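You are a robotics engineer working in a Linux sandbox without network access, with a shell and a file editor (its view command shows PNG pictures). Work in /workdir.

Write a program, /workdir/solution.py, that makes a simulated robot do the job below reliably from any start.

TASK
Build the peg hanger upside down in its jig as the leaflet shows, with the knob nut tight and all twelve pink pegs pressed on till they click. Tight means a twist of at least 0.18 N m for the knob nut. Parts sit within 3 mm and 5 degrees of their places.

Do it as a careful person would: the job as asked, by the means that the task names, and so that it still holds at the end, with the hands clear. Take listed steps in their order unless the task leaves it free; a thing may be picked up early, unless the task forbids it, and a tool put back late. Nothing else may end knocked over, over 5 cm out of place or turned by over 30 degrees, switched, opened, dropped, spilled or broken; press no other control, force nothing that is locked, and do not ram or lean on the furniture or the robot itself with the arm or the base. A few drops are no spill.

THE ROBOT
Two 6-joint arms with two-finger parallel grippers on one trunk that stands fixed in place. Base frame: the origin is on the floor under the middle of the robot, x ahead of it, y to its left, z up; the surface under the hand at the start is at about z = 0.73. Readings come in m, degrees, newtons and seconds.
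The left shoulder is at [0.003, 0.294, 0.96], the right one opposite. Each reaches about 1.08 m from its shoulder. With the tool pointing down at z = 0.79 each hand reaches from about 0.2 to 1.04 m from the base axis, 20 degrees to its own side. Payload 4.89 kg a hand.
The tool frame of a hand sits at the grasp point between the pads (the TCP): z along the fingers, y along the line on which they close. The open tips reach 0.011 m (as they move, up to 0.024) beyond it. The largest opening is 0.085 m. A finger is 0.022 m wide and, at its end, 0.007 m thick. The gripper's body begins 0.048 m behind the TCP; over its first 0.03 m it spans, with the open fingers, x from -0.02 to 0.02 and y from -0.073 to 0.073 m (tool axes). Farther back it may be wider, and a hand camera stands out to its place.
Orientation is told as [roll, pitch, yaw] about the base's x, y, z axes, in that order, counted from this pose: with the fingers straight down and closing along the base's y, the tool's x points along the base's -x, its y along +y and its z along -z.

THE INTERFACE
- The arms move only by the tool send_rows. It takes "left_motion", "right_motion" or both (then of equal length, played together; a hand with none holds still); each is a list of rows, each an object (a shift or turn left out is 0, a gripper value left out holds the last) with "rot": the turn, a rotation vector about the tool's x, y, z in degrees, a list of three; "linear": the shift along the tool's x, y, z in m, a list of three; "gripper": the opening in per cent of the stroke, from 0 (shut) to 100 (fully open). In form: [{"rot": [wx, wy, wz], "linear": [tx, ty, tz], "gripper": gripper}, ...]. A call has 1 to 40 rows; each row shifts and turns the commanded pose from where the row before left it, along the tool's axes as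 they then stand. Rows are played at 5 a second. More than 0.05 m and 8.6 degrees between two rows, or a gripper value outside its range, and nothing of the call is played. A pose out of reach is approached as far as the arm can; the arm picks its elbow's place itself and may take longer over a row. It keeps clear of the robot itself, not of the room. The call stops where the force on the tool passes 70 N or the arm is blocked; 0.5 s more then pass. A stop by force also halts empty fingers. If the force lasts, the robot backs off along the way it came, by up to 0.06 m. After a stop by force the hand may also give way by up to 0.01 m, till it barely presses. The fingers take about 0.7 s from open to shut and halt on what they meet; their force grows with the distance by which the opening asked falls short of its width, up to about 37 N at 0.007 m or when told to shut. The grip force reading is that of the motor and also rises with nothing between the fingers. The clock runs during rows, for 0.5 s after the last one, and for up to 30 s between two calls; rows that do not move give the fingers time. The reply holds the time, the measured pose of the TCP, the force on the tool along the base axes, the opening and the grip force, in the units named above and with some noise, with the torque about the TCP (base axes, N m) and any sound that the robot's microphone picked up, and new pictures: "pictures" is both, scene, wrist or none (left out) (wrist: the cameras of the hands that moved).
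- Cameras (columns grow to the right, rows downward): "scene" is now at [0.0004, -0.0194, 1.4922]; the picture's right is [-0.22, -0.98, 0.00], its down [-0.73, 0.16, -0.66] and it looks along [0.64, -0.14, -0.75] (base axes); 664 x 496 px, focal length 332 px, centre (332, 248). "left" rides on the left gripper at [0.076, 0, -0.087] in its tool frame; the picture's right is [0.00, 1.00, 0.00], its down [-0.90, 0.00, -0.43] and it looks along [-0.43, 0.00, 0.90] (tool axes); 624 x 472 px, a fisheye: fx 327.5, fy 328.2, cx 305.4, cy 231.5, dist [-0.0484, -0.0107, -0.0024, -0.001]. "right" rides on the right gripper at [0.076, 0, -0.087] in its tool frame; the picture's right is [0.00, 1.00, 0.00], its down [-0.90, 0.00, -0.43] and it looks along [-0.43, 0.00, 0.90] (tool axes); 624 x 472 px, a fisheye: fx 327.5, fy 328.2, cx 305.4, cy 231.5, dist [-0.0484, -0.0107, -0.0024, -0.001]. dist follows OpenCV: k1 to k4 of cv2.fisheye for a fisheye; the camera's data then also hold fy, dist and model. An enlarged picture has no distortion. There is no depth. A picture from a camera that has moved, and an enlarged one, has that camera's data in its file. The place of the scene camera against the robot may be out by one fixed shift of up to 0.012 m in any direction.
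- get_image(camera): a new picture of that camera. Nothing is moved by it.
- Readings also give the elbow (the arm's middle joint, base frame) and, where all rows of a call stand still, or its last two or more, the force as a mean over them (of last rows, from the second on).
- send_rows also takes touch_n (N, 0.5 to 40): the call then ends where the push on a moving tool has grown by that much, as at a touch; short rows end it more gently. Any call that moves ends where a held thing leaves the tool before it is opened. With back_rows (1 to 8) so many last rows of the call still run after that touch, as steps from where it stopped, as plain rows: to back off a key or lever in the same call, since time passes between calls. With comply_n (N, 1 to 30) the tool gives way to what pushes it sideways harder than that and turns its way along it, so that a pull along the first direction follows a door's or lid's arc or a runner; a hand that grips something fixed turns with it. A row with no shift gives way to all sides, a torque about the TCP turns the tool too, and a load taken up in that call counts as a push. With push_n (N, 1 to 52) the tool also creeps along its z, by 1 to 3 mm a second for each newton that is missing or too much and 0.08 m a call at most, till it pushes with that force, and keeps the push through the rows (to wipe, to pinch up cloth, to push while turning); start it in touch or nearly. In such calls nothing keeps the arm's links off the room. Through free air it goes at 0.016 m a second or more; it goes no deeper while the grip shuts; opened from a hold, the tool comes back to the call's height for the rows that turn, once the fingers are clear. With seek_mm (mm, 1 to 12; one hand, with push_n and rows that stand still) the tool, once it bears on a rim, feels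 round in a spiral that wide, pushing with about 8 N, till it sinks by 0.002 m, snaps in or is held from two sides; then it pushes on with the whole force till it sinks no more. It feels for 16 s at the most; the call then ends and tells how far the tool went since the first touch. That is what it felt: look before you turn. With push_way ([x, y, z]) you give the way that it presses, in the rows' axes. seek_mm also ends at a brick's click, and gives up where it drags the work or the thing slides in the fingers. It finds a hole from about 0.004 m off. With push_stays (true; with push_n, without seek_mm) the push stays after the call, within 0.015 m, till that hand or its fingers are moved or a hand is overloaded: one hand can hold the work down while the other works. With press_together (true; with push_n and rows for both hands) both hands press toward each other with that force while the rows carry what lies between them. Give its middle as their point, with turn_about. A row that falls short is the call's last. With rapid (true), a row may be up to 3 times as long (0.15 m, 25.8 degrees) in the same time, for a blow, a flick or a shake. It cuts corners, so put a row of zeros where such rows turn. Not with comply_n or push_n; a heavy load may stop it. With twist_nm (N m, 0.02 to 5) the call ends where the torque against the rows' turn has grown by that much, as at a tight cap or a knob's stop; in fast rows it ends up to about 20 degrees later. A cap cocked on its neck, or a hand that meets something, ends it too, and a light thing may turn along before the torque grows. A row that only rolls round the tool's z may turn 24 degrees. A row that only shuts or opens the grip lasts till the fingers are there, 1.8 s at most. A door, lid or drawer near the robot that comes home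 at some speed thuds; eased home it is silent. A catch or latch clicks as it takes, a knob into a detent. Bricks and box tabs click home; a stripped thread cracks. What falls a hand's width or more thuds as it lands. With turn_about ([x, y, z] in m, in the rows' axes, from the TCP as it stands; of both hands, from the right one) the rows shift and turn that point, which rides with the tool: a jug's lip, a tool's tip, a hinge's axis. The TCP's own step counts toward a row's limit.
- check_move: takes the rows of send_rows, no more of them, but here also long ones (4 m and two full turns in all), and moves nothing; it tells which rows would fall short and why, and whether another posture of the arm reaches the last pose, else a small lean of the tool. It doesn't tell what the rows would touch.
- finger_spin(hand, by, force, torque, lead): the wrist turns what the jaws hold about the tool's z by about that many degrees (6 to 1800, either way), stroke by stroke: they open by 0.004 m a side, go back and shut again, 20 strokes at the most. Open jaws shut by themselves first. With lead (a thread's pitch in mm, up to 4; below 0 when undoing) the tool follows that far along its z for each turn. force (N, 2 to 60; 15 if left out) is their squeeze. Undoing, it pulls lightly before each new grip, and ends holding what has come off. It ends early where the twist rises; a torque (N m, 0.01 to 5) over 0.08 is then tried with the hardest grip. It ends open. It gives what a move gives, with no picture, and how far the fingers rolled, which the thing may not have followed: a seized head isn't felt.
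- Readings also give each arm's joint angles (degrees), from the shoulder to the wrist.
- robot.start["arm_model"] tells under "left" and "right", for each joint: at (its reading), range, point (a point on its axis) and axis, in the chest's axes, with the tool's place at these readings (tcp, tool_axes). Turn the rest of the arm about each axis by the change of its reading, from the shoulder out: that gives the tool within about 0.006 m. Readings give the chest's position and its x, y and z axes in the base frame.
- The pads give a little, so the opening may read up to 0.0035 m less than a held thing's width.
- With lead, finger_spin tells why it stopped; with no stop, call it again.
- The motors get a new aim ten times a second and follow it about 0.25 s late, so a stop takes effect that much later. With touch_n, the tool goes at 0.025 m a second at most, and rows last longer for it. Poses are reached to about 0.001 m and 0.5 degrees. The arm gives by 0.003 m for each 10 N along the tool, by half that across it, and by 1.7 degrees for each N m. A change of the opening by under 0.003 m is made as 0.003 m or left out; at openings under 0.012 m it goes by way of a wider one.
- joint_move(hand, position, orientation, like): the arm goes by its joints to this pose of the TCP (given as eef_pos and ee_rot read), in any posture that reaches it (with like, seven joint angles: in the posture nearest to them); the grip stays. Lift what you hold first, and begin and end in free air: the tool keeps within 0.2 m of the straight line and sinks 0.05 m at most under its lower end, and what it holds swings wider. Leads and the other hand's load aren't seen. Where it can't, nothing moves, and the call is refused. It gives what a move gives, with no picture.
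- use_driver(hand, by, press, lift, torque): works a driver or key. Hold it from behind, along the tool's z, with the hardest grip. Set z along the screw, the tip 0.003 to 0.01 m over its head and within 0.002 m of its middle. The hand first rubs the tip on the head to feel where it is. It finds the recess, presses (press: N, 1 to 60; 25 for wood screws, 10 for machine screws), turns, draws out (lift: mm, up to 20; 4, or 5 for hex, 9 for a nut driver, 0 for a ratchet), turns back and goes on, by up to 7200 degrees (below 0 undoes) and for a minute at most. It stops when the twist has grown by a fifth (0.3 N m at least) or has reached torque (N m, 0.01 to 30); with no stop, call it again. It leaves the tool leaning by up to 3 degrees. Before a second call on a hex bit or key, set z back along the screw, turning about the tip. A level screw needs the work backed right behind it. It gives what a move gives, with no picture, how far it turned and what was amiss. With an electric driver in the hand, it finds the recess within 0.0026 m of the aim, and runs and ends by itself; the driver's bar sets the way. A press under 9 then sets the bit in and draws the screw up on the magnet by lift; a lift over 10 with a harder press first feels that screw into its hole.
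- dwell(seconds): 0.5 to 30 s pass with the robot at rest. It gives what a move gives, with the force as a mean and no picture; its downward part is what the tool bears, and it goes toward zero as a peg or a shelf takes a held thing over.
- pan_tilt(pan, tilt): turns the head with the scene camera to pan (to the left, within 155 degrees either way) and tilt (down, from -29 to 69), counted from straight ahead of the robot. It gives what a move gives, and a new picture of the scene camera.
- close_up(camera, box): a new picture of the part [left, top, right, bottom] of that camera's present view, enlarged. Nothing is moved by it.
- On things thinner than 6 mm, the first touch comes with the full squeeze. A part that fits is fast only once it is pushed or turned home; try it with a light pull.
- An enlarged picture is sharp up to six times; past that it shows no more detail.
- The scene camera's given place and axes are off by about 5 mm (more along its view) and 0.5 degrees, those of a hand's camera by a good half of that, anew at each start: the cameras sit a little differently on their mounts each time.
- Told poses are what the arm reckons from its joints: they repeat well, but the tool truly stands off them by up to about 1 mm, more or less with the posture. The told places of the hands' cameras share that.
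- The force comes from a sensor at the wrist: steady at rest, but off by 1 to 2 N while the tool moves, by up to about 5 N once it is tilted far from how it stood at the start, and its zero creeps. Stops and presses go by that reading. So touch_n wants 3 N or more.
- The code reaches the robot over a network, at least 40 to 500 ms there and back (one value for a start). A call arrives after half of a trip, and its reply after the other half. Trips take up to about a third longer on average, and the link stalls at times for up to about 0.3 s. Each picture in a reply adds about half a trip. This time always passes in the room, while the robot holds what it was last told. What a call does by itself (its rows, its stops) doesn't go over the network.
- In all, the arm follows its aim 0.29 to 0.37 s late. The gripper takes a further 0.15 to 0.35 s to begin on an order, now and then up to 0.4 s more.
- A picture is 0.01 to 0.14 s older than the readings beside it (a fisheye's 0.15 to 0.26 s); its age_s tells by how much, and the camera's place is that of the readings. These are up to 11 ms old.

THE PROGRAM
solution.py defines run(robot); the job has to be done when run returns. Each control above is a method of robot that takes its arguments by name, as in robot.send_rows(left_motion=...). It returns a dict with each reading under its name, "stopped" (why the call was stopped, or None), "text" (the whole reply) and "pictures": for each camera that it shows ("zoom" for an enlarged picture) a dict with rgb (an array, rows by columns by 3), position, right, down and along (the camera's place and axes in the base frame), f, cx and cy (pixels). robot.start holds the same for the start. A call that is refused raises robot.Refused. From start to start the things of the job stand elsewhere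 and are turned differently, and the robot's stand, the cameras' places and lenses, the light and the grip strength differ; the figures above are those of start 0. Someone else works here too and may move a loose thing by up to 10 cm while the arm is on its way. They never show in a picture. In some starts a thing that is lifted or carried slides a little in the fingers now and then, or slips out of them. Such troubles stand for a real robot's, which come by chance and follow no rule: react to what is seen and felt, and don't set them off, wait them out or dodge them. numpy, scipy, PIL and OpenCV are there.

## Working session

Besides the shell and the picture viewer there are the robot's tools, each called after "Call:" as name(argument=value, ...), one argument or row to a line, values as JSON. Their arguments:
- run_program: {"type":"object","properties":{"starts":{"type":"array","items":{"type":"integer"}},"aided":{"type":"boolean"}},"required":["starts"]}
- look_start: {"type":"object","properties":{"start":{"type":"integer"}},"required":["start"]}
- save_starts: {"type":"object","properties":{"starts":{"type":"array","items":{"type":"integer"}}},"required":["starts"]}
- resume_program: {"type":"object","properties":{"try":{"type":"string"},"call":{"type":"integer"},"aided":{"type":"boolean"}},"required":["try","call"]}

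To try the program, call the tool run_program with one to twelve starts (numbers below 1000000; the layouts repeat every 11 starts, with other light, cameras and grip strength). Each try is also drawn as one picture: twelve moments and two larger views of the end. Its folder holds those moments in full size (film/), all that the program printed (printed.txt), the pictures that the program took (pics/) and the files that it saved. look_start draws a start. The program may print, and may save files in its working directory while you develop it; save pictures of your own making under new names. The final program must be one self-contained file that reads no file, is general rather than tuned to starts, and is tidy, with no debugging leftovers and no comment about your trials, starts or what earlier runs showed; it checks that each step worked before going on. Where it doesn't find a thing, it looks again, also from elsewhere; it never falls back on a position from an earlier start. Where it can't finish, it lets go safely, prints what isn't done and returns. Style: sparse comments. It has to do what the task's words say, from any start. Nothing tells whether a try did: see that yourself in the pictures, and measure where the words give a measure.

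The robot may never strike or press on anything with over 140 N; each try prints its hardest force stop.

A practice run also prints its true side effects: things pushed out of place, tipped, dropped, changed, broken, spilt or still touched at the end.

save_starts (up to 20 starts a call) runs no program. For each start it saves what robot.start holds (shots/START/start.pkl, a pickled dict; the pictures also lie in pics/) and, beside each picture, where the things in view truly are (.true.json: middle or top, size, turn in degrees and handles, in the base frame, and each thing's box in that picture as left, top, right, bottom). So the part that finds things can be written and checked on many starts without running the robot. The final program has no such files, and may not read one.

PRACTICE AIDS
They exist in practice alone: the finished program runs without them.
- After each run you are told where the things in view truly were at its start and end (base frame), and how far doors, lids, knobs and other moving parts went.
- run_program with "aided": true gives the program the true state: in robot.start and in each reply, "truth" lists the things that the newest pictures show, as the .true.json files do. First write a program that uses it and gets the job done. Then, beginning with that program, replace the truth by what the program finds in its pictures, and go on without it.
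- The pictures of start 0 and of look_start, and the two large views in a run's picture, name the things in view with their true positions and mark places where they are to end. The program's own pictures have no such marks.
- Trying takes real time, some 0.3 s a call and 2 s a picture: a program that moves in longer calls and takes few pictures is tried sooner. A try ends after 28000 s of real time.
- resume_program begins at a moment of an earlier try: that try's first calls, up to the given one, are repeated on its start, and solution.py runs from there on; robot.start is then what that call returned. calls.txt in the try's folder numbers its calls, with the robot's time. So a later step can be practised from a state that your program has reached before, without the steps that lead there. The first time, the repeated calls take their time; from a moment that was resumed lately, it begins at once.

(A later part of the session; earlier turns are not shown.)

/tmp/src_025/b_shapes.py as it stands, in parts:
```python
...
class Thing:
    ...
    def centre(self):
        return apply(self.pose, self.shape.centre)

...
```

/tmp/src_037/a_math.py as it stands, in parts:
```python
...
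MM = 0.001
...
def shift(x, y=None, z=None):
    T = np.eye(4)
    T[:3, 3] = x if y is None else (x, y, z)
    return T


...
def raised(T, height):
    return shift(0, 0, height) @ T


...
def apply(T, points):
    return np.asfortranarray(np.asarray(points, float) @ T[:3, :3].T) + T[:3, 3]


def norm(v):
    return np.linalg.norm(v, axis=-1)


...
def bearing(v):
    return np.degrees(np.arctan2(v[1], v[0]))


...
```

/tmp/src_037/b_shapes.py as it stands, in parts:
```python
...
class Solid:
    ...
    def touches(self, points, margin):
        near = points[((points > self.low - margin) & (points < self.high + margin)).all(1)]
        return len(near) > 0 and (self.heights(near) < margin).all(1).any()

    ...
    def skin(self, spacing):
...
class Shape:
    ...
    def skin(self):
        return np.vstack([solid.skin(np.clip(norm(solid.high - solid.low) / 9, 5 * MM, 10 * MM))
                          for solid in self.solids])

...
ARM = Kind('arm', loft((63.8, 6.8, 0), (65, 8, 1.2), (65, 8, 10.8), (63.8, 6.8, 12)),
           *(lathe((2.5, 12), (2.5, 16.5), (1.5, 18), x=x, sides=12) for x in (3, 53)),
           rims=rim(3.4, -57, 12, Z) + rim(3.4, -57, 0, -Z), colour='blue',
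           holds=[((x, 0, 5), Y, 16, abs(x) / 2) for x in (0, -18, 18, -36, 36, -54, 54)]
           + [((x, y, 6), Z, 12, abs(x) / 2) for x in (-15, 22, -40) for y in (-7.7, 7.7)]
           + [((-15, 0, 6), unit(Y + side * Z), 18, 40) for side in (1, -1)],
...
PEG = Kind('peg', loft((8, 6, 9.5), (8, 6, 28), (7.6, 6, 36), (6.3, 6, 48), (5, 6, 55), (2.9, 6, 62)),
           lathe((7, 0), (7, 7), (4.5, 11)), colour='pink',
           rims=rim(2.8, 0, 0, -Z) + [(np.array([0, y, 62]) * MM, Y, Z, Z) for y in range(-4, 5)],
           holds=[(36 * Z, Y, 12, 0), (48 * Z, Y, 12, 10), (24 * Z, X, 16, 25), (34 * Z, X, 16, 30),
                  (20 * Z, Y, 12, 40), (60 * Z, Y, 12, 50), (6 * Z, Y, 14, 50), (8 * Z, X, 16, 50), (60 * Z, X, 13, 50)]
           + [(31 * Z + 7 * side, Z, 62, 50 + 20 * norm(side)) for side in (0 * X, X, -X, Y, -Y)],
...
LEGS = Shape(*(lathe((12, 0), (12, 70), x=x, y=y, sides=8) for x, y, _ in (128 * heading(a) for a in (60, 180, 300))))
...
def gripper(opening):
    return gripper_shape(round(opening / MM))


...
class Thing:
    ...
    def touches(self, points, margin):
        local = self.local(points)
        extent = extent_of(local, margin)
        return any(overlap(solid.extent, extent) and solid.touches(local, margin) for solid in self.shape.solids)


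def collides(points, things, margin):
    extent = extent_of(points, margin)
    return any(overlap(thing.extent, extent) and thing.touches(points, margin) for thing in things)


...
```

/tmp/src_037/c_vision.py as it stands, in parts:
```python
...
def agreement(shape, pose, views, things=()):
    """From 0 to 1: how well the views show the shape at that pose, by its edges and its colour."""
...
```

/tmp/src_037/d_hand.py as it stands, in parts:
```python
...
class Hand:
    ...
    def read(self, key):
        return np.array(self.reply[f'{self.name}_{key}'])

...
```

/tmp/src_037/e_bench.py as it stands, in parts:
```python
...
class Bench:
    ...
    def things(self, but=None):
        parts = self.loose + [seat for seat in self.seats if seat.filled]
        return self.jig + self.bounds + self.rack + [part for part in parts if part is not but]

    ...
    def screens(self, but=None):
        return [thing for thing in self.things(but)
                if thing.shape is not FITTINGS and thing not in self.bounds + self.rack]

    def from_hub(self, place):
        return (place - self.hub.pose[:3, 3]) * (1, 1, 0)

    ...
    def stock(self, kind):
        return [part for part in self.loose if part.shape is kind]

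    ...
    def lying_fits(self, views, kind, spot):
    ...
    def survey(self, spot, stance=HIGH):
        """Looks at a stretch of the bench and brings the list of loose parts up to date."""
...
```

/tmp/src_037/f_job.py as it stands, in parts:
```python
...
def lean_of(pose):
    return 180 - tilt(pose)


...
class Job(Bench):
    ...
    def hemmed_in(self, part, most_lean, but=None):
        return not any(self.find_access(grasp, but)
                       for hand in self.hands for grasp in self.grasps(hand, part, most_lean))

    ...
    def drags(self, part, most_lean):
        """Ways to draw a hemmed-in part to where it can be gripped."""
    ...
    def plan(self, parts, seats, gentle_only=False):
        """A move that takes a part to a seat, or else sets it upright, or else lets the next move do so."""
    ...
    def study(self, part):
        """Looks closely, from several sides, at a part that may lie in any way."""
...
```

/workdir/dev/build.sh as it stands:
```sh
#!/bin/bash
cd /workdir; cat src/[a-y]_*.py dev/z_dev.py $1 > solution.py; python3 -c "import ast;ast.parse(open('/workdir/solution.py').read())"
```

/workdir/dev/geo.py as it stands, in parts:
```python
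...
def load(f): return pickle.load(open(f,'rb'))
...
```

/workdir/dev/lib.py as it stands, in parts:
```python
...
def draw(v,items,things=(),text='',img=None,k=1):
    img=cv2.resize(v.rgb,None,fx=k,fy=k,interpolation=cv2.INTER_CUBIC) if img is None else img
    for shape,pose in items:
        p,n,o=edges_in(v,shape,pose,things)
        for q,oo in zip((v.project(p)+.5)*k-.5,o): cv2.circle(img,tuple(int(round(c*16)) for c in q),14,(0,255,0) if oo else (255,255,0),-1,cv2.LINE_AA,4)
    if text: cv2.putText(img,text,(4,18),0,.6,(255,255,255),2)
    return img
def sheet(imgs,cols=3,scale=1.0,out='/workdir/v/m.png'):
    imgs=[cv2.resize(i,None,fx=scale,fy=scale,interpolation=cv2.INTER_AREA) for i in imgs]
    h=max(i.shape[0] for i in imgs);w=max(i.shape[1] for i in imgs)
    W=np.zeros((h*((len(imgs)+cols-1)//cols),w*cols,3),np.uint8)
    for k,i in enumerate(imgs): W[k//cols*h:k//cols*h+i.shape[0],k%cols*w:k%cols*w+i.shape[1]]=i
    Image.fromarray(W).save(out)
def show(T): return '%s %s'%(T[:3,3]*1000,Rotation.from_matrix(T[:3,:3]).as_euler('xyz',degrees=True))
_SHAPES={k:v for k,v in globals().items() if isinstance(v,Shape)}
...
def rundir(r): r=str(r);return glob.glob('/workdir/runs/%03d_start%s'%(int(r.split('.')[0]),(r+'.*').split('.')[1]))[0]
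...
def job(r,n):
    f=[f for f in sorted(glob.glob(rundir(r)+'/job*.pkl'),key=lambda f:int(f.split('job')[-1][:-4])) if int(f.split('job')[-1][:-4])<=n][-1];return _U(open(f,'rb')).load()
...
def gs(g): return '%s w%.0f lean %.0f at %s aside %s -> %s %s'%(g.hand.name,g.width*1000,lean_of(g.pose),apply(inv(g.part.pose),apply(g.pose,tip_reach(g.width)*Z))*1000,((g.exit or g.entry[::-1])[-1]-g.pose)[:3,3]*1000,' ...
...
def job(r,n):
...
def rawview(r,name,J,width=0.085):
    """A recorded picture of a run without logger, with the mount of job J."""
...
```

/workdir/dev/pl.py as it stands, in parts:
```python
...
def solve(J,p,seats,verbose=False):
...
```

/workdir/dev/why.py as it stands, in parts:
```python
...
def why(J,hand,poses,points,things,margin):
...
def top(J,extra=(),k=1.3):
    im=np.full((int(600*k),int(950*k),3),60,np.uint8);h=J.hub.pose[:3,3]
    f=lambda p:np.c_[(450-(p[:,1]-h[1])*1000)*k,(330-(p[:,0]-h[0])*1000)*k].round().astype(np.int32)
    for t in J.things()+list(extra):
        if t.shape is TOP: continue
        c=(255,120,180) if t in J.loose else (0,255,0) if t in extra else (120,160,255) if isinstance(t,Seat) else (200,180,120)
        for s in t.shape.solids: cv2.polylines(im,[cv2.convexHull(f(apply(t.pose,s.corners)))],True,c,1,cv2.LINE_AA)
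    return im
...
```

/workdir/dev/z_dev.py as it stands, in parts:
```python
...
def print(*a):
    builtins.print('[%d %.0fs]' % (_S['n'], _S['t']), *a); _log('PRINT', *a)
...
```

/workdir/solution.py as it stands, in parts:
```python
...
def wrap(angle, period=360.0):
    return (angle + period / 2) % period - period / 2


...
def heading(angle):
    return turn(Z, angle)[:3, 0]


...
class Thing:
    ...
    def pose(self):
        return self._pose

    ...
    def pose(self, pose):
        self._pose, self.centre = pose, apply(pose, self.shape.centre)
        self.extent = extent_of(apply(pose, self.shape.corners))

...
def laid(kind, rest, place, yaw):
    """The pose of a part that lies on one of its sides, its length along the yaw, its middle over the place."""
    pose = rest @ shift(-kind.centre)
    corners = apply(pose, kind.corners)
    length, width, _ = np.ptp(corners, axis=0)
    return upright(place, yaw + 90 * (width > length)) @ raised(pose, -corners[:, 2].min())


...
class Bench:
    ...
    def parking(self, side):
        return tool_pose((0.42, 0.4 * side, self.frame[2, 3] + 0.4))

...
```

```bash
cd /workdir && cat > /tmp/t72.py <<'EOF'
exec(open('/workdir/dev/lib.py').read())
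J=job('39.72',42)
print([(p.shape.name,show(p.pose)) for p in J.loose if p.shape is not PEG])
J.loose=[];J.rack=[]
vr=[rawview('38.72',n,J) for n in('021_right','024_right','026_right')]
vl=[rawview('38.72',n,J) for n in('047_left','050_left','052_left')]
class H:
    def __init__(s,v): s.v=v
    def look(s): return s.v
for vs,spot in((vr,(0.02,-0.27,0)),(vl,(0.02,0.27,0))):
    J.circle=lambda *a:[H(v) for v in vs]
    J.survey(apply(J.frame,spot))
    for p in J.loose:
        if p.shape is not PEG: print(p.shape.name,show(p.pose),agreement(p.shape,p.pose,vs,J.screens(p)))
    print(len(J.stock(PEG)),J.border)
sheet([draw(v,[(p.shape,p.pose) for p in J.loose if p.shape is not PEG]) for v in vr+vl],3,.9)
EOF
python3 /tmp/t72.py
```

```text
[('cover', '[ 370.57 -344.64  731.93] [  -0.57   -0.56 -144.74]'), ('knob nut', '[ 376.77 -456.59  729.95] [  0.08  -0.08 127.07]'), ('arm', '[685.26  26.61 730.51] [-0.09  0.24 -6.62]'), ('arm', '[379.19  76.95 730.61] [-0.07 -0.23 15.  ]'), ('arm', '[685.19 150.17 730.55] [-0.03  0.12 -7.34]'), ('arm', '[426.13 226.59 730.13] [-0.16 -0.1  10.21]'), ('arm', '[551.01  96.47 730.03] [-0.39 -0.01 -9.94]'), ('arm', '[385.19  -9.14 729.75] [-0.07  0.08 -3.72]')]
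cover [ 369.51 -344.32  732.14] [ 1.05  0.03 55.4 ] 0.8932753362126059
knob nut [ 375.44 -456.46  730.09] [-0.04  0.13  7.97] 0.8277742287250757
12 0.41
cover [ 369.51 -344.32  732.14] [ 1.05  0.03 55.4 ] 0.6221893415532874
knob nut [ 375.44 -456.46  730.09] [-0.04  0.13  7.97] 0.0
arm [687.39  24.35 729.9 ] [-0.    0.23 -6.68] 0.8938911265184979
arm [687.41 147.93 730.13] [ 0.01 -0.27 -7.34] 0.887836032652503
arm [553.03  94.34 729.46] [ -0.18   0.08 -10.29] 0.8860983190189362
arm [386.86 -11.86 728.73] [-0.05 -0.09 -3.5 ] 0.8760571185110895
arm [427.98 224.73 728.83] [-0.24 -0.08 10.3 ] 0.8719952255666271
arm [381.05  74.71 729.57] [-0.04 -0.33 14.89] 0.8715644280019224
12 0.41
```

View /workdir/v/m.png

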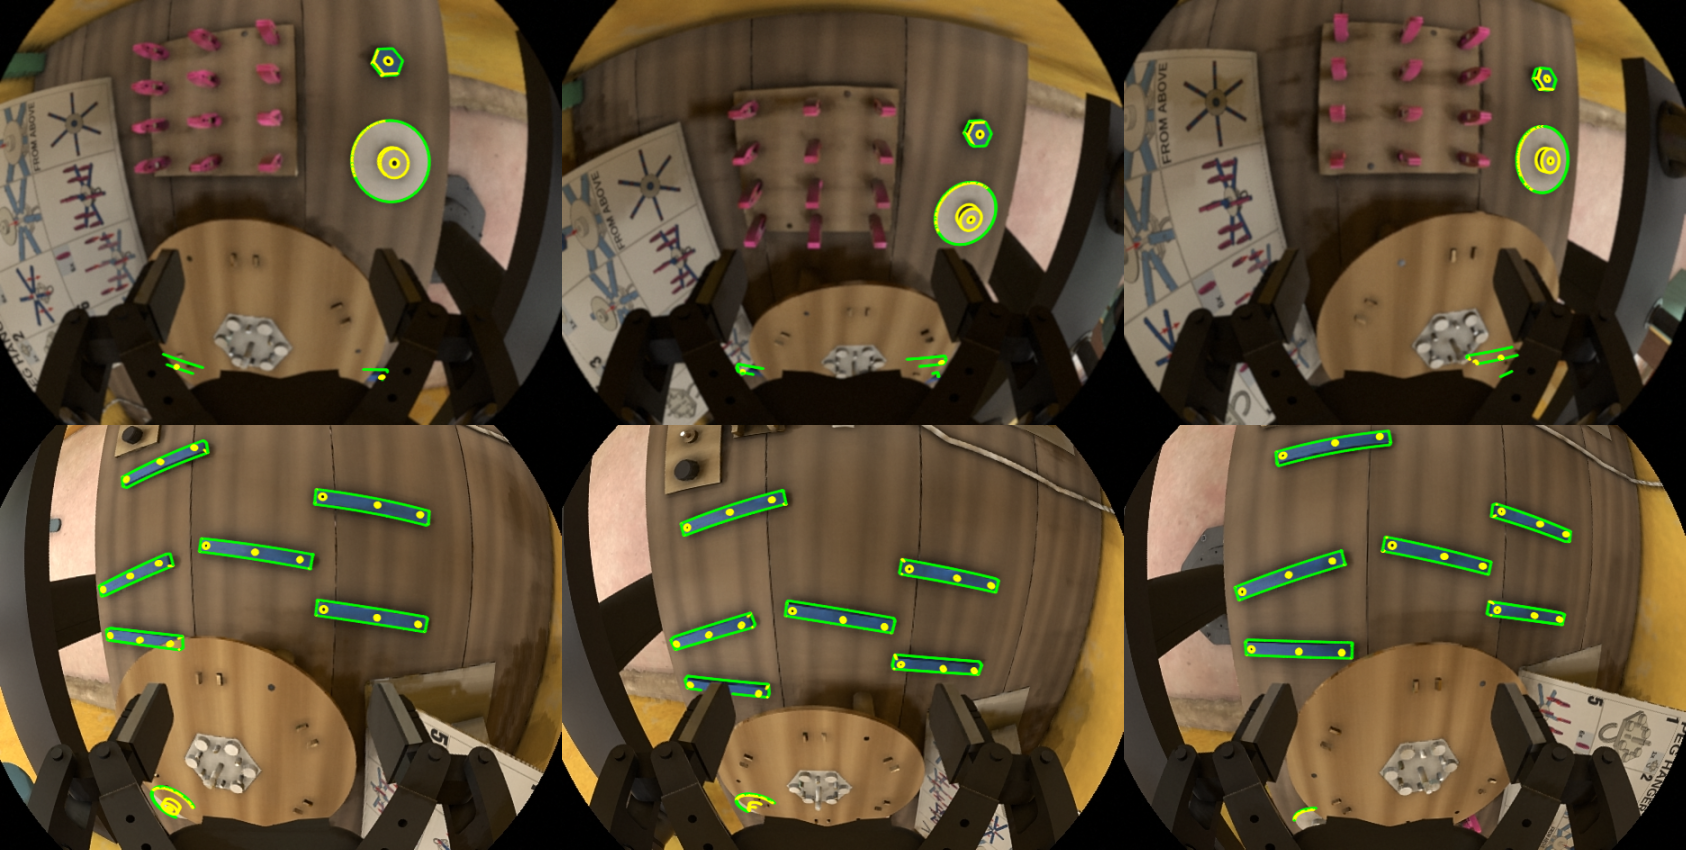

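```bash
cd /workdir && grep -n "class Kind" -A14 src/b_shapes.py; cat > /tmp/t72b.py <<'EOF'
exec(open('/workdir/dev/lib.py').read())
J=job('39.72',42)
print(show(J.frame))
a=[p for p in J.loose if p.shape is ARM and p.centre[1]>0.2][0]
J.loose=[p for p in J.loose if p.shape is not ARM]+[a]
for s in J.seats[:6]: s.filled=norm(s.centre[:2]-(0.447,-0.098))>0.01
P=a.pose
for dz in (0.5,0,-.4,-.8,-1.0,-1.2,-1.6,-2.5):
    a.pose=raised(P,J.frame[2,3]-P[2,3]+dz*MM);t=time.time()
    try: print(dz,gs(J.plan([a],[s for s in J.seats[:6] if not s.filled])),time.time()-t)
    except Setback as e: print(dz,e,time.time()-t)
EOF
python3 /tmp/t72b.py; ls runs/038_start75/pics | grep png | tr '\n' ' ' | cut -c1200-3400
```

```text
101:class Kind(Shape):
102-    """A kind of part. Its origin is the middle of its underside.
103-
104-    holds: grip points, each with the closing direction, the width and a cost
105-    depth: how far the finger tips reach past a grip point
106-    rests: turns that lay it on its other sides
107-    topples: turns from which it falls upright
108-    period: the turn about z after which it looks the same
109-    entry: how far it slides onto its pin
110-    ledge: the height that the finger tips stay above
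111-    """
112-
113-    def __init__(self, name, *solids, holds, depth, rests, period, entry, topples=(), ledge=1.3, **looks):
114-        super().__init__(*solids, **looks)
115-        self.name, self.period = name, period
[ 519.93 -140.12  729.56] [ 0.    0.   -0.05]
0.5 left w16 lean 0 at [-0.01 -0.    1.21] aside [ 0.  0. 22.] -> seat [446.35 -97.56 809.56] [  0.     0.   149.95] 0.13680338859558105
0 left w16 lean 0 at [-0.01 -0.    1.21] aside [ 0.  0. 22.] -> seat [446.35 -97.56 809.56] [  0.     0.   149.95] 0.07492208480834961
-0.4 left w16 lean 0 at [-0.01 -0.    1.21] aside [ 0.  0. 22.] -> seat [446.35 -97.56 809.56] [  0.     0.   149.95] 0.07264304161071777
-0.8 left w16 lean 0 at [-0.01 -0.    1.21] aside [ 0.  0. 22.] -> seat [446.35 -97.56 809.56] [  0.     0.   149.95] 0.07005906105041504
-1.0 left w16 lean 0 at [-0.01 -0.    1.21] aside [ 0.  0. 22.] -> seat [446.35 -97.56 809.56] [  0.     0.   149.95] 0.06974601745605469
-1.2 no way was found to take the arm 6.41172981262207
-1.6 no way was found to take the arm 6.866133213043213
-2.5 no way was found to take the arm 6.689002752304077
png 370_right.png 373_right.png 375_right.png 377_right.png 379_zoom.png 381_zoom.png 383_zoom.png 385_zoom.png 392_zoom.png 398_zoom.png 400_zoom.png 402_zoom.png 404_zoom.png 406_zoom.png 415_right.png 417_right.png 419_right.png 421_zoom.png 423_zoom.png 425_zoom.png 427_zoom.png 435_right.png 437_right.png 439_right.png 442_zoom.png 444_zoom.png 446_zoom.png 448_zoom.png 450_zoom.png 452_zoom.png 454_zoom.png 461_right.png 463_right.png 465_right.png 467_zoom.png 469_zoom.png 471_zoom.png 474_zoom.png 476_zoom.png 478_zoom.png 480_zoom.png 486_zoom.png 491_zoom.png 493_zoom.png 495_zoom.png 497_zoom.png 499_zoom.png 501_zoom.png 504_zoom.png 510_zoom.png 515_zoom.png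 517_zoom.png 519_zoom.png 521_zoom.png 527_zoom.png 534_zoom.png 536_zoom.png 538_zoom.png 540_zoom.png 542_right.png 544_right.png 546_right.png 548_zoom.png 550_zoom.png 552_zoom.png 555_right.png 557_right.png 559_right.png 561_zoom.png 563_zoom.png 565_zoom.png 567_right.png 569_right.png 571_right.png 573_zoom.png 575_zoom.png 577_zoom.png 580_right.png 582_right.png 584_right.png 586_zoom.png 588_zoom.png 590_zoom.png 592_right.png 594_right.png 596_right.png 598_zoom.png 600_zoom.png 602_zoom.png 604_right.png 606_right.png 609_right.png 611_zoom.png 613_zoom.png 615_zoom.png 617_right.png 619_right.png 621_right.png 623_zoom.png 625_zoom.png 627_zoom.png 629_right.png 631_right.png 633_right.png 635_zoom.png 637_zoom.png 640_zoom.png 642_right.png 644_right.png 646_right.png 648_zoom.png 650_zoom.png 652_zoom.png 654_right.png 656_right.png 658_right.png 660_zoom.png 662_zoom.png 664_zoom.png 667_right.png 669_right.png 671_right.png 673_zoom.png 675_zoom.png 677_zoom.png 679_right.png 681_right.png 683_right.png 685_zoom.png 687_zoom.png 689_zoom.png 691_right.png 693_right.png 695_right.png 697_zoom.png 699_zoom.png 702_zoom.png 704_right.png 706_right.png 708_right.png 710_zoom.png 712_zoom.png 714_zoom.png 716_right.png 718_right.png 720_right.png 722_zoom.png 724_zoom.png 726_zoom.png 
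```

```bash
cd /workdir && cat > /tmp/t75.py <<'EOF'
exec(open('/workdir/dev/lib.py').read())
d=rundir('38.75')+'/pics/'
ims=[]
for n in '373_right 377_right 381_zoom 415_right 435_right 461_right 471_zoom 501_zoom 521_zoom 536_zoom 540_zoom 544_right'.split():
    im=np.array(Image.open(d+n+'.png').convert('RGB'));k=470/max(im.shape[:2]);im=cv2.resize(im,None,fx=k,fy=k,interpolation=cv2.INTER_AREA);cv2.putText(im,n,(4,18),0,.6,(255,255,255),2);ims.append(im)
sheet(ims,4)
EOF
python3 /tmp/t75.py
```

```text
(no output)
```

View /workdir/v/m.png

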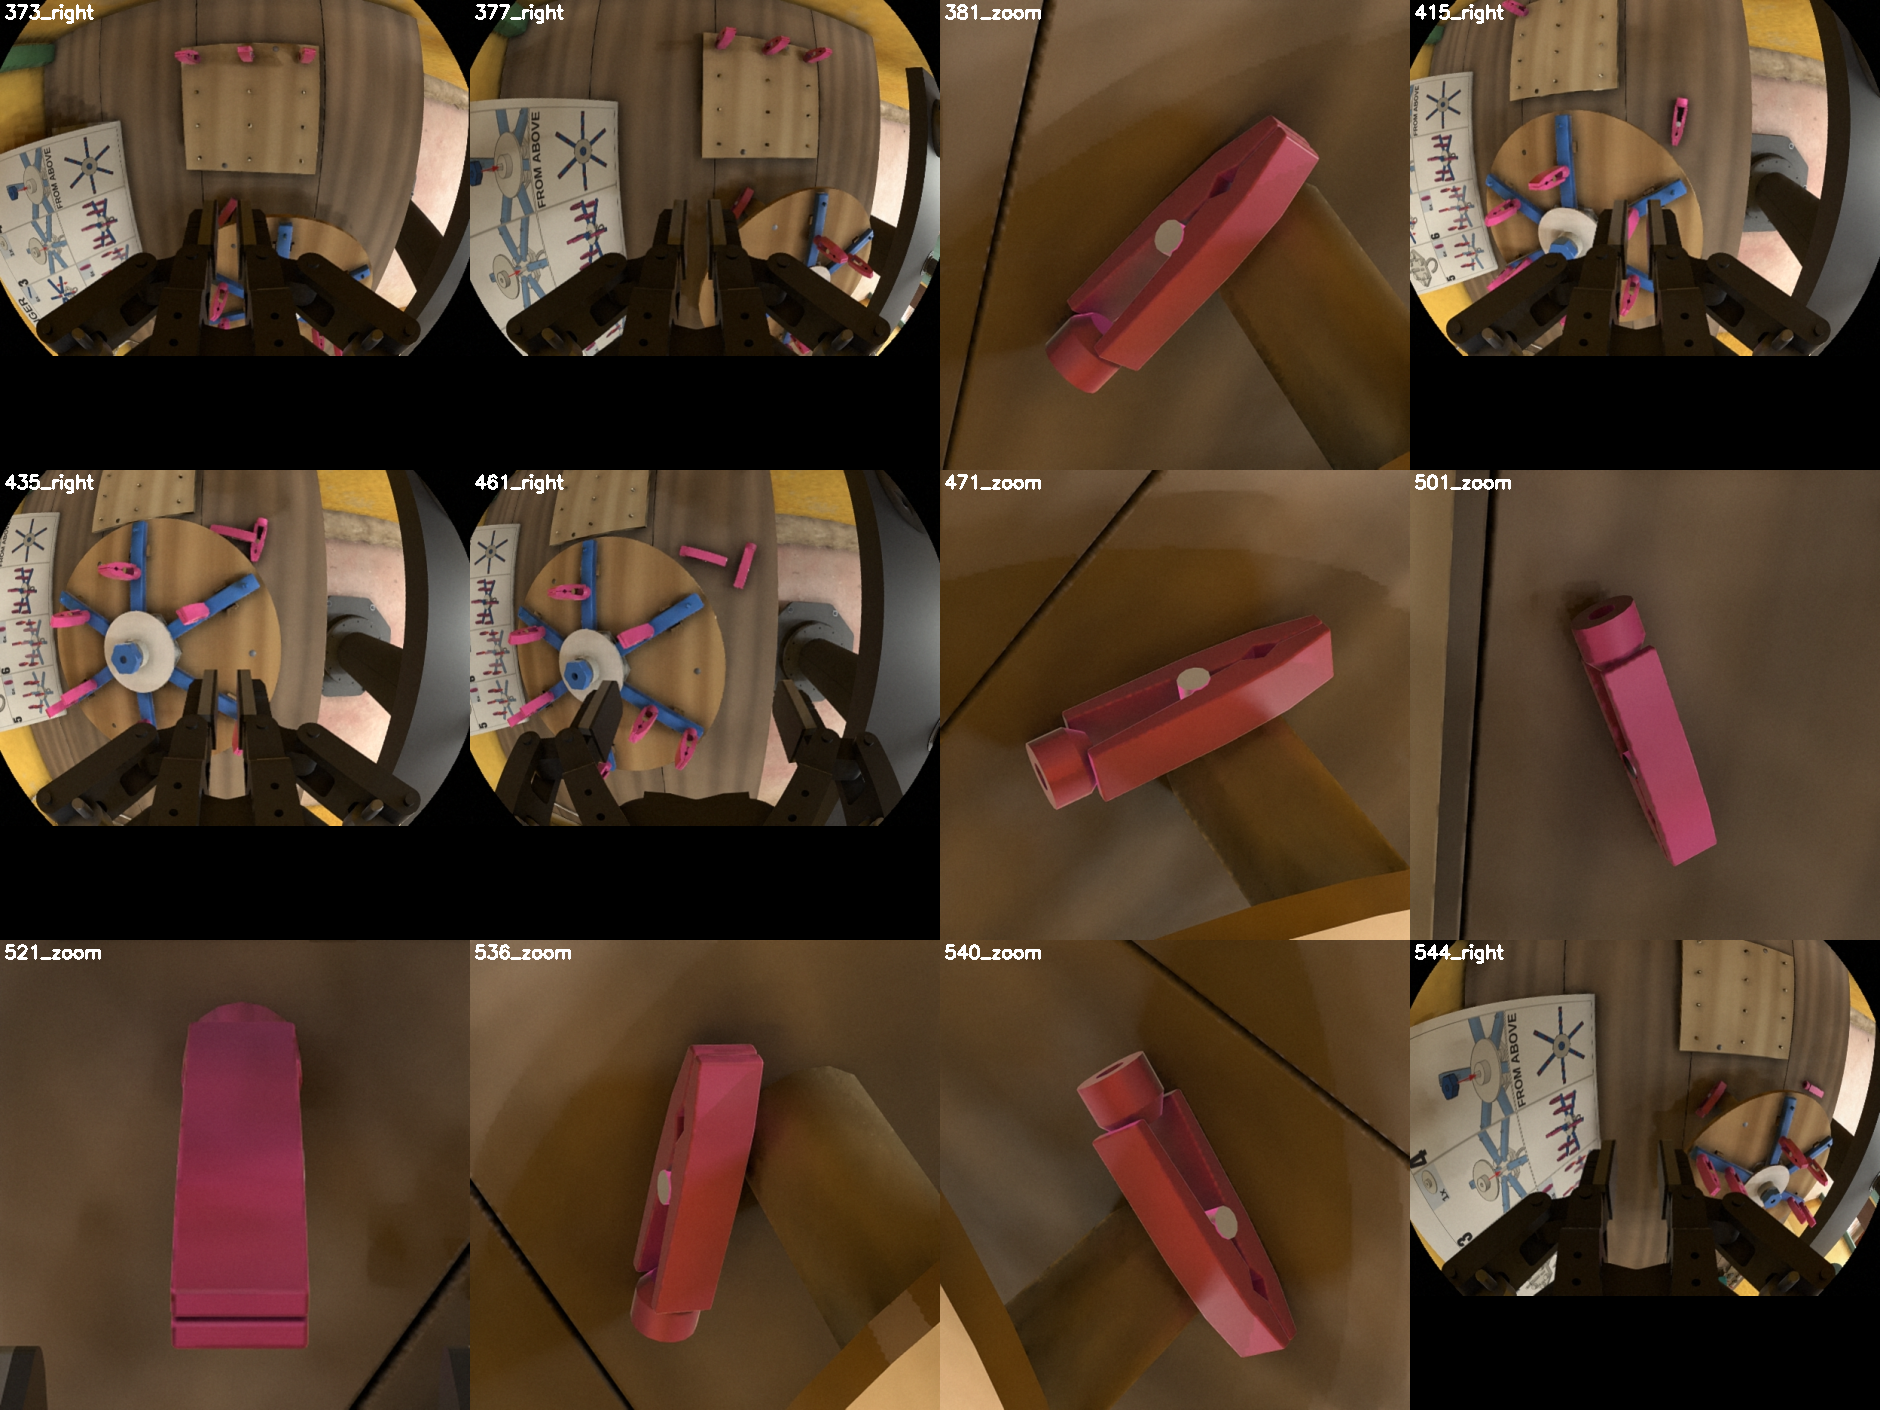

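```bash
cd /workdir && cat > /tmp/t75b.py <<'EOF'
exec(open('/workdir/dev/lib.py').read())
J=job('39.75',9999)
J.loose=[]
for s in J.seats: s.filled=True
for s in J.seats[14:]:
    s.pose=s.target
    if min(norm(s.centre[:2]-(0.52,-0.278)),norm(s.centre[:2]-(0.40,-0.209)))<0.01: s.filled=False
class H:
    def __init__(s,v): s.v=v
    def look(s): return s.v
    def zoom(s,*a): return s.v
vs=[rawview('38.75',n,J,0.022) for n in('542_right','544_right','546_right')]
J.circle=lambda *a:[H(v) for v in vs]
J.survey(np.array([0.6,-0.27,0.73]))
print([show(p.pose) for p in J.loose])
p=J.loose[0]
vs=[rawview('38.75',n,J,0.022) for n in('536_zoom','538_zoom','540_zoom')]
print(J.study(p),show(p.pose),norm(J.from_hub(p.centre)),bearing(J.from_hub(p.centre)),p.skin[:,2].min()-J.frame[2,3])
for m in(-4,-3,-2,-1.5,-1,0,1,2): print(m,[ [k for k,v in _SHAPES.items() if v is t.shape] for t in J.things(p) if collides(p.skin+2*MM*Z,[t],m*MM)])
t=time.time()
try: print(gs(J.plan([p],[s for s in J.seats if not s.filled])))
except Setback as e: print(e)
print(time.time()-t)
pickle.dump(p.pose,open('/tmp/p75.pkl','wb'))
sheet([draw(v,[(PEG,p.pose),(LEGS,J.frame)]) for v in vs],3,.6)
vs=[rawview('38.75',n,J,0.06) for n in('461_right','463_right','465_right')]
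J.loose=[]
J.survey(np.array([0.42,-0.29,0.73]))
print([show(p.pose) for p in J.loose])
J.loose=[]
print([(s,show(p)) for s,p in J.lying_fits(vs,PEG,np.array([0.42,-0.29,0.73]))])
EOF
python3 /tmp/t75b.py
```

```text
['[ 626.81 -230.8   743.51] [-153.87   81.4    81.03]']
0.8792796832956209 [ 624.18 -226.94  736.99] [-155.92   88.64   81.16] 0.14219811205998856 -52.04485164273937 -0.0014351431969165107
-4 []
-3 []
-2 []
-1.5 []
-1 []
0 []
1 [['TOP']]
2 [['TOP']]
right w62 lean 46 at [-2.88 -5.98 30.66] aside [ 41.04 -15.85   3.  ] -> spot [583.2  100.69 737.76] [-30.  90.   0.]
8.72704291343689
['[ 332.58 -293.05  738.56] [105.43  84.7  177.66]', '[ 426.03 -284.99  738.57] [-104.99   85.5    57.87]']
[(np.float64(0.913589206817786), '[ 332.58 -293.05  738.56] [105.43  84.7  177.66]'), (np.float64(0.8804354612122992), '[ 426.03 -284.99  738.57] [-104.99   85.5    57.87]')]
```

View /workdir/v/m.png

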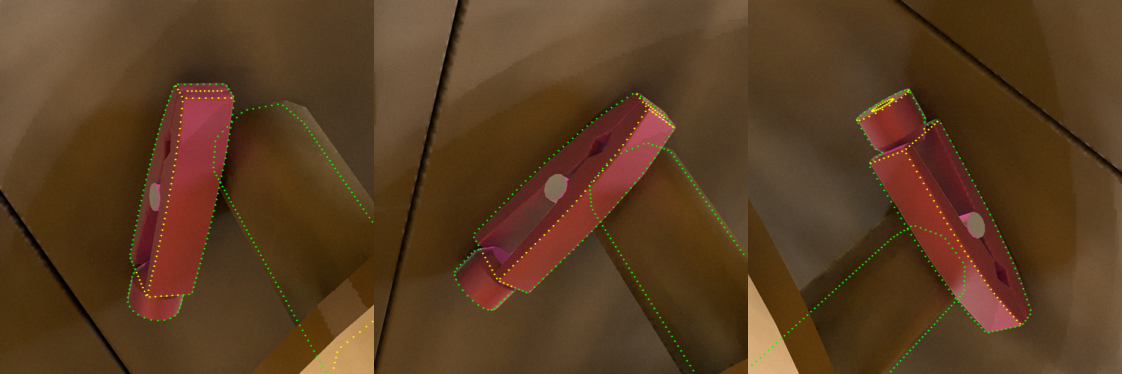

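```bash
cd /workdir && nproc; cat dev/fa.py; cat dev/pl.py; cat dev/rs.sh; ls dev; cat > /tmp/t75c.py <<'EOF'
exec(open('/workdir/dev/why.py').read())
J=job('39.75',9999)
for s in J.seats: s.filled=True
for s in J.seats[14:]:
    s.pose=s.target
    if min(norm(s.centre[:2]-(0.52,-0.278)),norm(s.centre[:2]-(0.40,-0.209)))<0.01: s.filled=False
P=pickle.load(open('/tmp/p75.pkl','rb'));p=Thing(PEG,P);J.loose=[p]
c=Counter();others=J.things(p)
for g in J.touches(p):
    if g.hand is J.right: c[round(lean_of(g.pose)),why(J,g.hand,[raised(g.pose,5*MM),g.pose],gripper(0).skin,others,2*MM)]+=1
print(sorted(c.items()))
for l in (16,39):
    t=time.time();print(l,J.hemmed_in(p,l),[gs(g) for g in islice(J.drags(p,l),1)],time.time()-t)
for d in ((0,0,-1),(0,0,1),(0,0,2),(-1,1,0),(1,-1,0),(-1,1,1.4)):
    p.pose=shift(np.array(d)*MM)@P;t=time.time()
    try: print(d,gs(J.plan([p],[s for s in J.seats if not s.filled])),time.time()-t)
    except Setback as e: print(d,e,time.time()-t)
sheet([top(J)],1)
EOF
python3 /tmp/t75c.py
```

```text
2
# fuzz: one last part of a kind anywhere on the bench
exec(open('/workdir/dev/why.py').read())
rng=np.random.default_rng(int(sys.argv[1]));N=int(sys.argv[2]);kind=globals()[sys.argv[3]];res=Counter()
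x0,x1,y0,y1=eval(sys.argv[4])
for it in range(N):
    r='32.%d'%rng.integers(45,56);J=job(r,45)
    for h in J.hands:h.failures=[];h.aim=J.parking(h.side)
    k={ARM:6,COVER:7,NUT:8,PEG:20}[kind]
    for s in J.seats[:k]: s.filled=True
    seat=max([s for s in J.seats[:k] if s.shape is kind],key=lambda s:s.centre[1]*(1 if kind is ARM else -1));seat.filled=False
    J.loose=[p for p in J.loose if not any(s.shape is p.shape for s in J.seats[:k])]
    for _ in range(1000):
        off=np.array([rng.uniform(x0,x1),rng.uniform(y0,y1),0]);z=rng.choice([0,0.0102,0.08])
        i=rng.integers(len(kind.rests));P=laid(kind,kind.rests[i],J.frame[:3,3]+off+z*Z,rng.uniform(0,360));p=Thing(kind,P)
        if collides(p.skin+2*MM*Z,[t for t in J.things() if t.shape is not NEIGHBOUR],0): continue
        if collides(np.array([[*p.centre[:2],p.skin[:,2].min()-4*MM]]),J.things(),0): break
    J.make_room(p)
    o=solve(J,p,[seat]);key='FAIL' if 'seat' not in o else 'drag' if 'drag' in o else 'ok';res[key]+=1
    if key=='FAIL': print(r,kind.name,(off*1000).round()[:2],'r%.0f'%(norm(off)*1000),z,'tilt %.0f dir %.0f'%(tilt(P),bearing(Thing(kind,P).length)),o,flush=True)
print(kind.name,res)
exec(open('/workdir/dev/lib.py').read())
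def solve(J,p,seats,verbose=False):
    J.loose.append(p);out=[];t=time.time()
    for _ in range(5):
        try: g=J.plan([p],seats)
        except Setback as e: out.append('NO WAY');break
        out.append('%s%.0f/%.0f%s'%(g.hand.name[0],lean_of(g.pose),lean_of(g.target@inv(g.held)),'seat' if g.seat else 'drag' if not g.width else 't%.0f'%tilt(g.target))+('' if g.square else '*%.0f'%norm(rotvec(g.pose@g.held@inv(p.pose)))))
        if verbose: print(gs(g))
        if g.seat: break
        p.pose=g.target
        if p.shape in (ARM,COVER) and 30<tilt(p.pose)<50: p.pose=upright((*p.centre[:2],J.frame[2,3]),bearing(p.pose[:,0]))
    J.loose.remove(p);return ' '.join(out)+' %.0fs'%(time.time()-t)
#!/bin/bash
# rs.sh RUN CALL "args" "python for _D"
cd /workdir; (cat dev/x_drop.py; echo "${4:-_D['last'] = True; _D['p'] = {k: 0 for k in ('arm', 'cover', 'peg', 'knob nut')\}}"; echo "def _main(robot): _go_on('$1', $2, $3)") > /tmp/x.py; dev/build.sh /tmp/x.py
base.py
build.sh
cal0_left.pkl
cal0_right.pkl
cal1.py
cal2.py
core.py
dr.py
e1.py
e10.py
e2.py
e3.py
e4.py
e5.py
e6.py
e7.py
e8.py
e9.py
ed.py
ev.sh
fa.py
fz.py
gap.py
gapv.py
geo.py
kin.py
land.py
landings.pkl
lg.py
lib.py
log.py
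lt.py
map.py
mont.py
mount0_left.pkl
mount0_right.pkl
ortho.py
pl.py
r0.sh
rs.sh
same.py
sv.py
t.py
t1.py
t2.py
t3.py
t4.py
t5.py
t6.py
why.py
x_drop.py
z_dev.py
[((0, 'DISC'), 360), ((15, 'DISC'), 720), ((27, 'DISC'), 720), ((33, 'DISC'), 720), ((39, 'DISC'), 720), ((46, 'DISC'), 720), ((54, 'DISC'), 704), ((54, 'LEGS'), 16), ((62, 'DISC'), 621), ((62, 'EASEL'), 1), ((62, 'LEGS'), 78), ((62, 'TOP'), 10), ((62, 'limb-EASEL'), 6), ((62, 'limb-WALL'), 4)]
16 True [] 2.916475296020508
39 True [] 3.7703661918640137
(0, 0, -1) right w62 lean 46 at [-2.88 -5.98 30.66] aside [ 31.44 -32.95  12.5 ] -> spot [583.2  100.69 737.76] [-30.  90.   0.] 8.863509893417358
(0, 0, 1) no way was found to take the peg 8.26339864730835
(0, 0, 2) no way was found to take the peg 8.26572561264038
(-1, 1, 0) right w62 lean 46 at [-2.88 -5.98 30.66] aside [ 41.03 -15.89   3.  ] -> spot [583.2  100.69 737.76] [-30.  90.   0.] 8.09323501586914
(1, -1, 0) right w62 lean 46 at [-2.88 -5.98 30.66] aside [ 31.46 -32.93  12.5 ] -> spot [583.2  100.69 737.76] [-30.  90.   0.] 8.688609600067139
(-1, 1, 1.4) no way was found to take the peg 8.064566373825073
```

View /workdir/v/m.png

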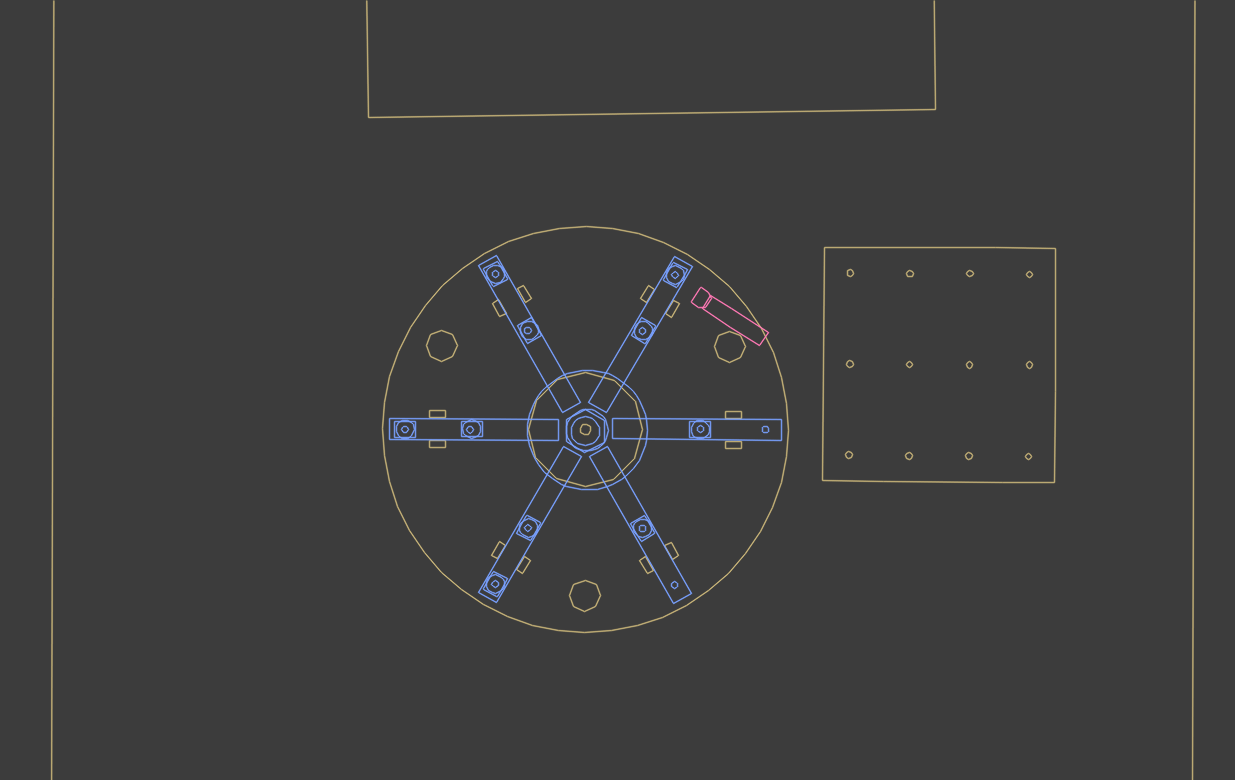

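```bash
cd /workdir; cat dev/fz.py; cat dev/land.py; cat dev/x_drop.py; cat dev/ed.py
```

```text
# offline fuzz of the planner with lying pegs
exec(open('/workdir/dev/pl.py').read())
rng=np.random.default_rng(int(sys.argv[1]));N=int(sys.argv[2]);res=Counter()
for it in range(N):
    r=rng.choice(['24.31','24.32','24.39','24.40','24.41','19.4','24.34'])
    J=job(r,int(rng.integers(215,350)))
    if not J.stock(PEG): continue
    J.loose.remove(min(J.loose,key=lambda p:norm(J.from_hub(p.centre))))
    for _ in range(1000):
        off=np.array([rng.uniform(-0.14,0.2),rng.uniform(-0.41,-0.08),0]);z=rng.choice([0,0.0102,0.08])
        rest=PEG.rests[rng.integers(1,3)];P=laid(PEG,rest,J.frame[:3,3]+off+z*Z,rng.uniform(0,360));p=Thing(PEG,P)
        if collides(p.skin+2*MM*Z,J.things(),0): continue
        if collides(np.array([[*p.centre[:2],p.skin[:,2].min()-4*MM]]),J.things(),0): break
    seats=[s for s in J.seats[8:14] if not s.filled] or [s for s in J.seats[14:] if not s.filled]
    J.loose.append(p);t=time.time();late=False
    try: J.plan([p],seats,gentle_only=z<0.05)
    except Setback:
        late=True;J.loose=[p]
        for s in J.seats: s.filled=True
        seats=[min(J.seats[14:],key=lambda s:s.centre[1])];seats[0].filled=False
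    t=time.time()-t;J.loose.remove(p);o=solve(J,p,seats);k=('late ' if late else '')+('FAIL' if 'seat' not in o else 'drag' if 'drag' in o else 'ok');res[k]+=1
    if k not in('ok','late ok') or t>8: print(r,(off*1000).round()[:2],'r%.0f'%(norm(off)*1000),z,'dir %.0f'%bearing(P[:,2]),'%.0fs'%t,k,o,flush=True)
print(res)
exec(open('/workdir/dev/why.py').read())
import re
def landings(runs):
    out=[]
    for d in runs:
        L=open(d+'/log.txt').read().split('\n');hub=None;known=[];pend=None;n=0
        for l in L:
            m=re.match(r'\s*#(\d+)',l)
            if m:n=int(m[1])
            if 'PRINT' in l and ('drop of peg' in l or 'peg slipped' in l): pend='nat' if 'slipped' in l else 'inj'
            m=re.match(r'\s*loose <peg \[(.*?)\]\[(.*?)\]>',l)
            if m:
                P=pose(np.array(m[1].split(),float),np.array(m[2].split(),float));c=apply(P,PEG.centre)
                if tilt(P)>20:
                    if pend and all(norm(c-k)>.008 for k in known): out.append((d,n,pend,P));pend=None
                    known.append(c)
    return out
if sys.argv[0].endswith('land.py'):
    runs=[d for d in sorted(glob.glob('/workdir/runs/0[2-9]*')) if os.path.exists(d+'/log.txt')]
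    out=landings(runs);res=[]
    for d,n,k,P in out:
        r=d.split('/')[-1].replace('_start','.');J=job(r,n);Q=inv(J.frame)@P;res.append((r,n,k,Q))
        if k=='nat':print(r,n,apply(Q,PEG.centre)*1000,tilt(Q))
    pickle.dump(res,open('/workdir/dev/landings.pkl','wb'));print(len(res))
    J=job('25.1',9999);J.loose=[Thing(PEG,J.frame@Q) for r,n,k,Q in res if k=='inj']
    sheet([top(J,[Thing(PEG,J.frame@Q) for r,n,k,Q in res if k=='nat'])],1)
_follow = Hand.follow
_seize = Job.seize
_D = dict(rng=None, rows=None, p=dict(arm=0.3, cover=0.5, peg=0.3), last=False, most=16)
def _seize2(self, grasp):
    _seize(self, grasp)
    if _D['rng'] is None: _D['rng'] = np.random.default_rng(int(abs(self.left.lens['f']) * 1000) + _D.get('seed', 0))
    doomed = grasp.seat is not None and not _D['last'] and _D['rng'].random() < _D['p'].get(grasp.part.shape.name, 0.6)
    _D['rows'] = int(_D['rng'].integers(_D.get('least', 1), _D['most'])) if doomed else None
    if grasp.seat is not None: _D['last'] = doomed
def _follow2(self, poses, opening=None, **options):
    if options: _D['rows'] = None
    if self.load and _D['rows'] is not None:
        if _D['rows'] >= len(poses): _D['rows'] -= len(poses)
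        else:
            k, _D['rows'] = _D['rows'], None
            batch = poses[:k + 2]
            steps = [inv(a) @ b for a, b in zip([self.aim] + batch, batch)]
            rows = [{'linear': step[:3, 3].tolist(), 'rot': rotvec(step).tolist()} for step in steps]
            rows[k]['gripper'] = 100 * (self.width + 0.012) / 0.085
            kind, self.load, self.aim = self.load.shape, None, batch[-1]
            self.send(rows); self.grip(0)
            raise Setback(f'INJECTED drop of {kind.name} at {np.round(self.pose[:3, 3] * 1000)}')
    return _follow(self, poses, opening, **options)
Job.seize, Hand.follow = _seize2, _follow2
_choose = Job.choose; _NW = [0]
def _choose2(self, seats):
    try: g = _choose(self, seats)
    except Setback as e:
        _NW[0] += 'no way' in str(e)
        if _NW[0] > 1: raise Stuck('dev: ' + str(e))
        raise
    _NW[0] = 0
    return g
Job.choose = _choose2
def sub(p,*pairs):
    p='/workdir/'+p;s=open(p).read()
    for a,b in pairs:
        assert s.count(a)==1,(p,a,s.count(a))
        s=s.replace(a,b)
    open(p,'w').write(s)
def between(p,a,b,new):
    p='/workdir/'+p;s=open(p).read();i=s.index(a);j=s.index(b,i) if b else len(s);open(p,'w').write(s[:i]+new+s[j:])
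```

```bash
cd /workdir; cp /tmp/final_038.py solution.py; python3 dev/land.py | tail -1; cat > dev/fr.py <<'EOF'
# fuzz: the last peg lies near the disc's rim
exec(open('/workdir/dev/why.py').read())
def case(seed,it,r0=0.115,r1=0.175):
    rng=np.random.default_rng([seed,it])
    r='37.%d'%rng.integers(56,67);J=job(r,45)
    for h in J.hands:h.failures=[];h.aim=J.parking(h.side)
    for s in J.seats: s.filled=True
    seat=min(J.seats[14:],key=lambda s:s.centre[1]);seat.filled=False;J.loose=[]
    for _ in range(1000):
        a,rr=rng.uniform(-135,-35),rng.uniform(r0,r1);off=rr*heading(a);i=rng.integers(1,3)
        p=Thing(PEG,laid(PEG,PEG.rests[i],J.frame[:3,3]+off,rng.uniform(0,360)))
        if not collides(p.skin+2*MM*Z,J.things(),0): break
    return J,p,seat,'%d %s a%.0f r%.0f rest%d dir %.0f'%(it,r,a,rr*1000,i,wrap(bearing(p.pose[:,2])-a))
if sys.argv[0].endswith('fr.py'):
    res=Counter()
    for it in eval(sys.argv[2]):
        J,p,seat,txt=case(int(sys.argv[1]),it)
        o=solve(J,p,[seat]);key='FAIL' if 'seat' not in o else 'drag' if 'drag' in o else 'ok';res[key]+=1
        print(txt,o,flush=True)
    print(res)
EOF
export OMP_NUM_THREADS=1 OPENBLAS_NUM_THREADS=1; timeout 560 python3 dev/fr.py 1 "range(0,40)" > /tmp/fr1.txt & timeout 560 python3 dev/fr.py 1 "range(40,80)" > /tmp/fr2.txt; wait; cat /tmp/fr1.txt /tmp/fr2.txt | grep -e "NO WAY" -e Counter | sort -k4,4
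```

```text
35
Counter({'ok': 29, 'FAIL': 10, 'drag': 1})
Counter({'ok': 31, 'FAIL': 8, 'drag': 1})
64 37.65 a-37 r116 rest1 dir 15 NO WAY 13s
12 37.65 a-86 r117 rest2 dir 163 NO WAY 27s
73 37.58 a-88 r118 rest1 dir -73 NO WAY 45s
27 37.65 a-92 r119 rest2 dir -172 NO WAY 19s
52 37.63 a-37 r119 rest2 dir -84 NO WAY 14s
13 37.59 a-43 r122 rest2 dir 58 NO WAY 15s
51 37.64 a-45 r123 rest1 dir 149 NO WAY 15s
0 37.61 a-40 r124 rest2 dir 21 NO WAY 15s
59 37.57 a-98 r126 rest1 dir 68 NO WAY 36s
62 37.57 a-100 r126 rest1 dir 168 NO WAY 53s
36 37.57 a-93 r127 rest2 dir 50 NO WAY 42s
32 37.62 a-86 r128 rest2 dir -98 NO WAY 23s
65 37.61 a-130 r130 rest1 dir -77 NO WAY 47s
16 37.62 a-92 r132 rest1 dir 118 NO WAY 34s
44 37.65 a-68 r132 rest2 dir 20 NO WAY 38s
79 37.58 a-88 r137 rest2 dir -119 NO WAY 24s
9 37.59 a-84 r137 rest2 dir -121 NO WAY 15s
63 37.63 a-36 r149 rest2 dir 98 NO WAY 14s
```

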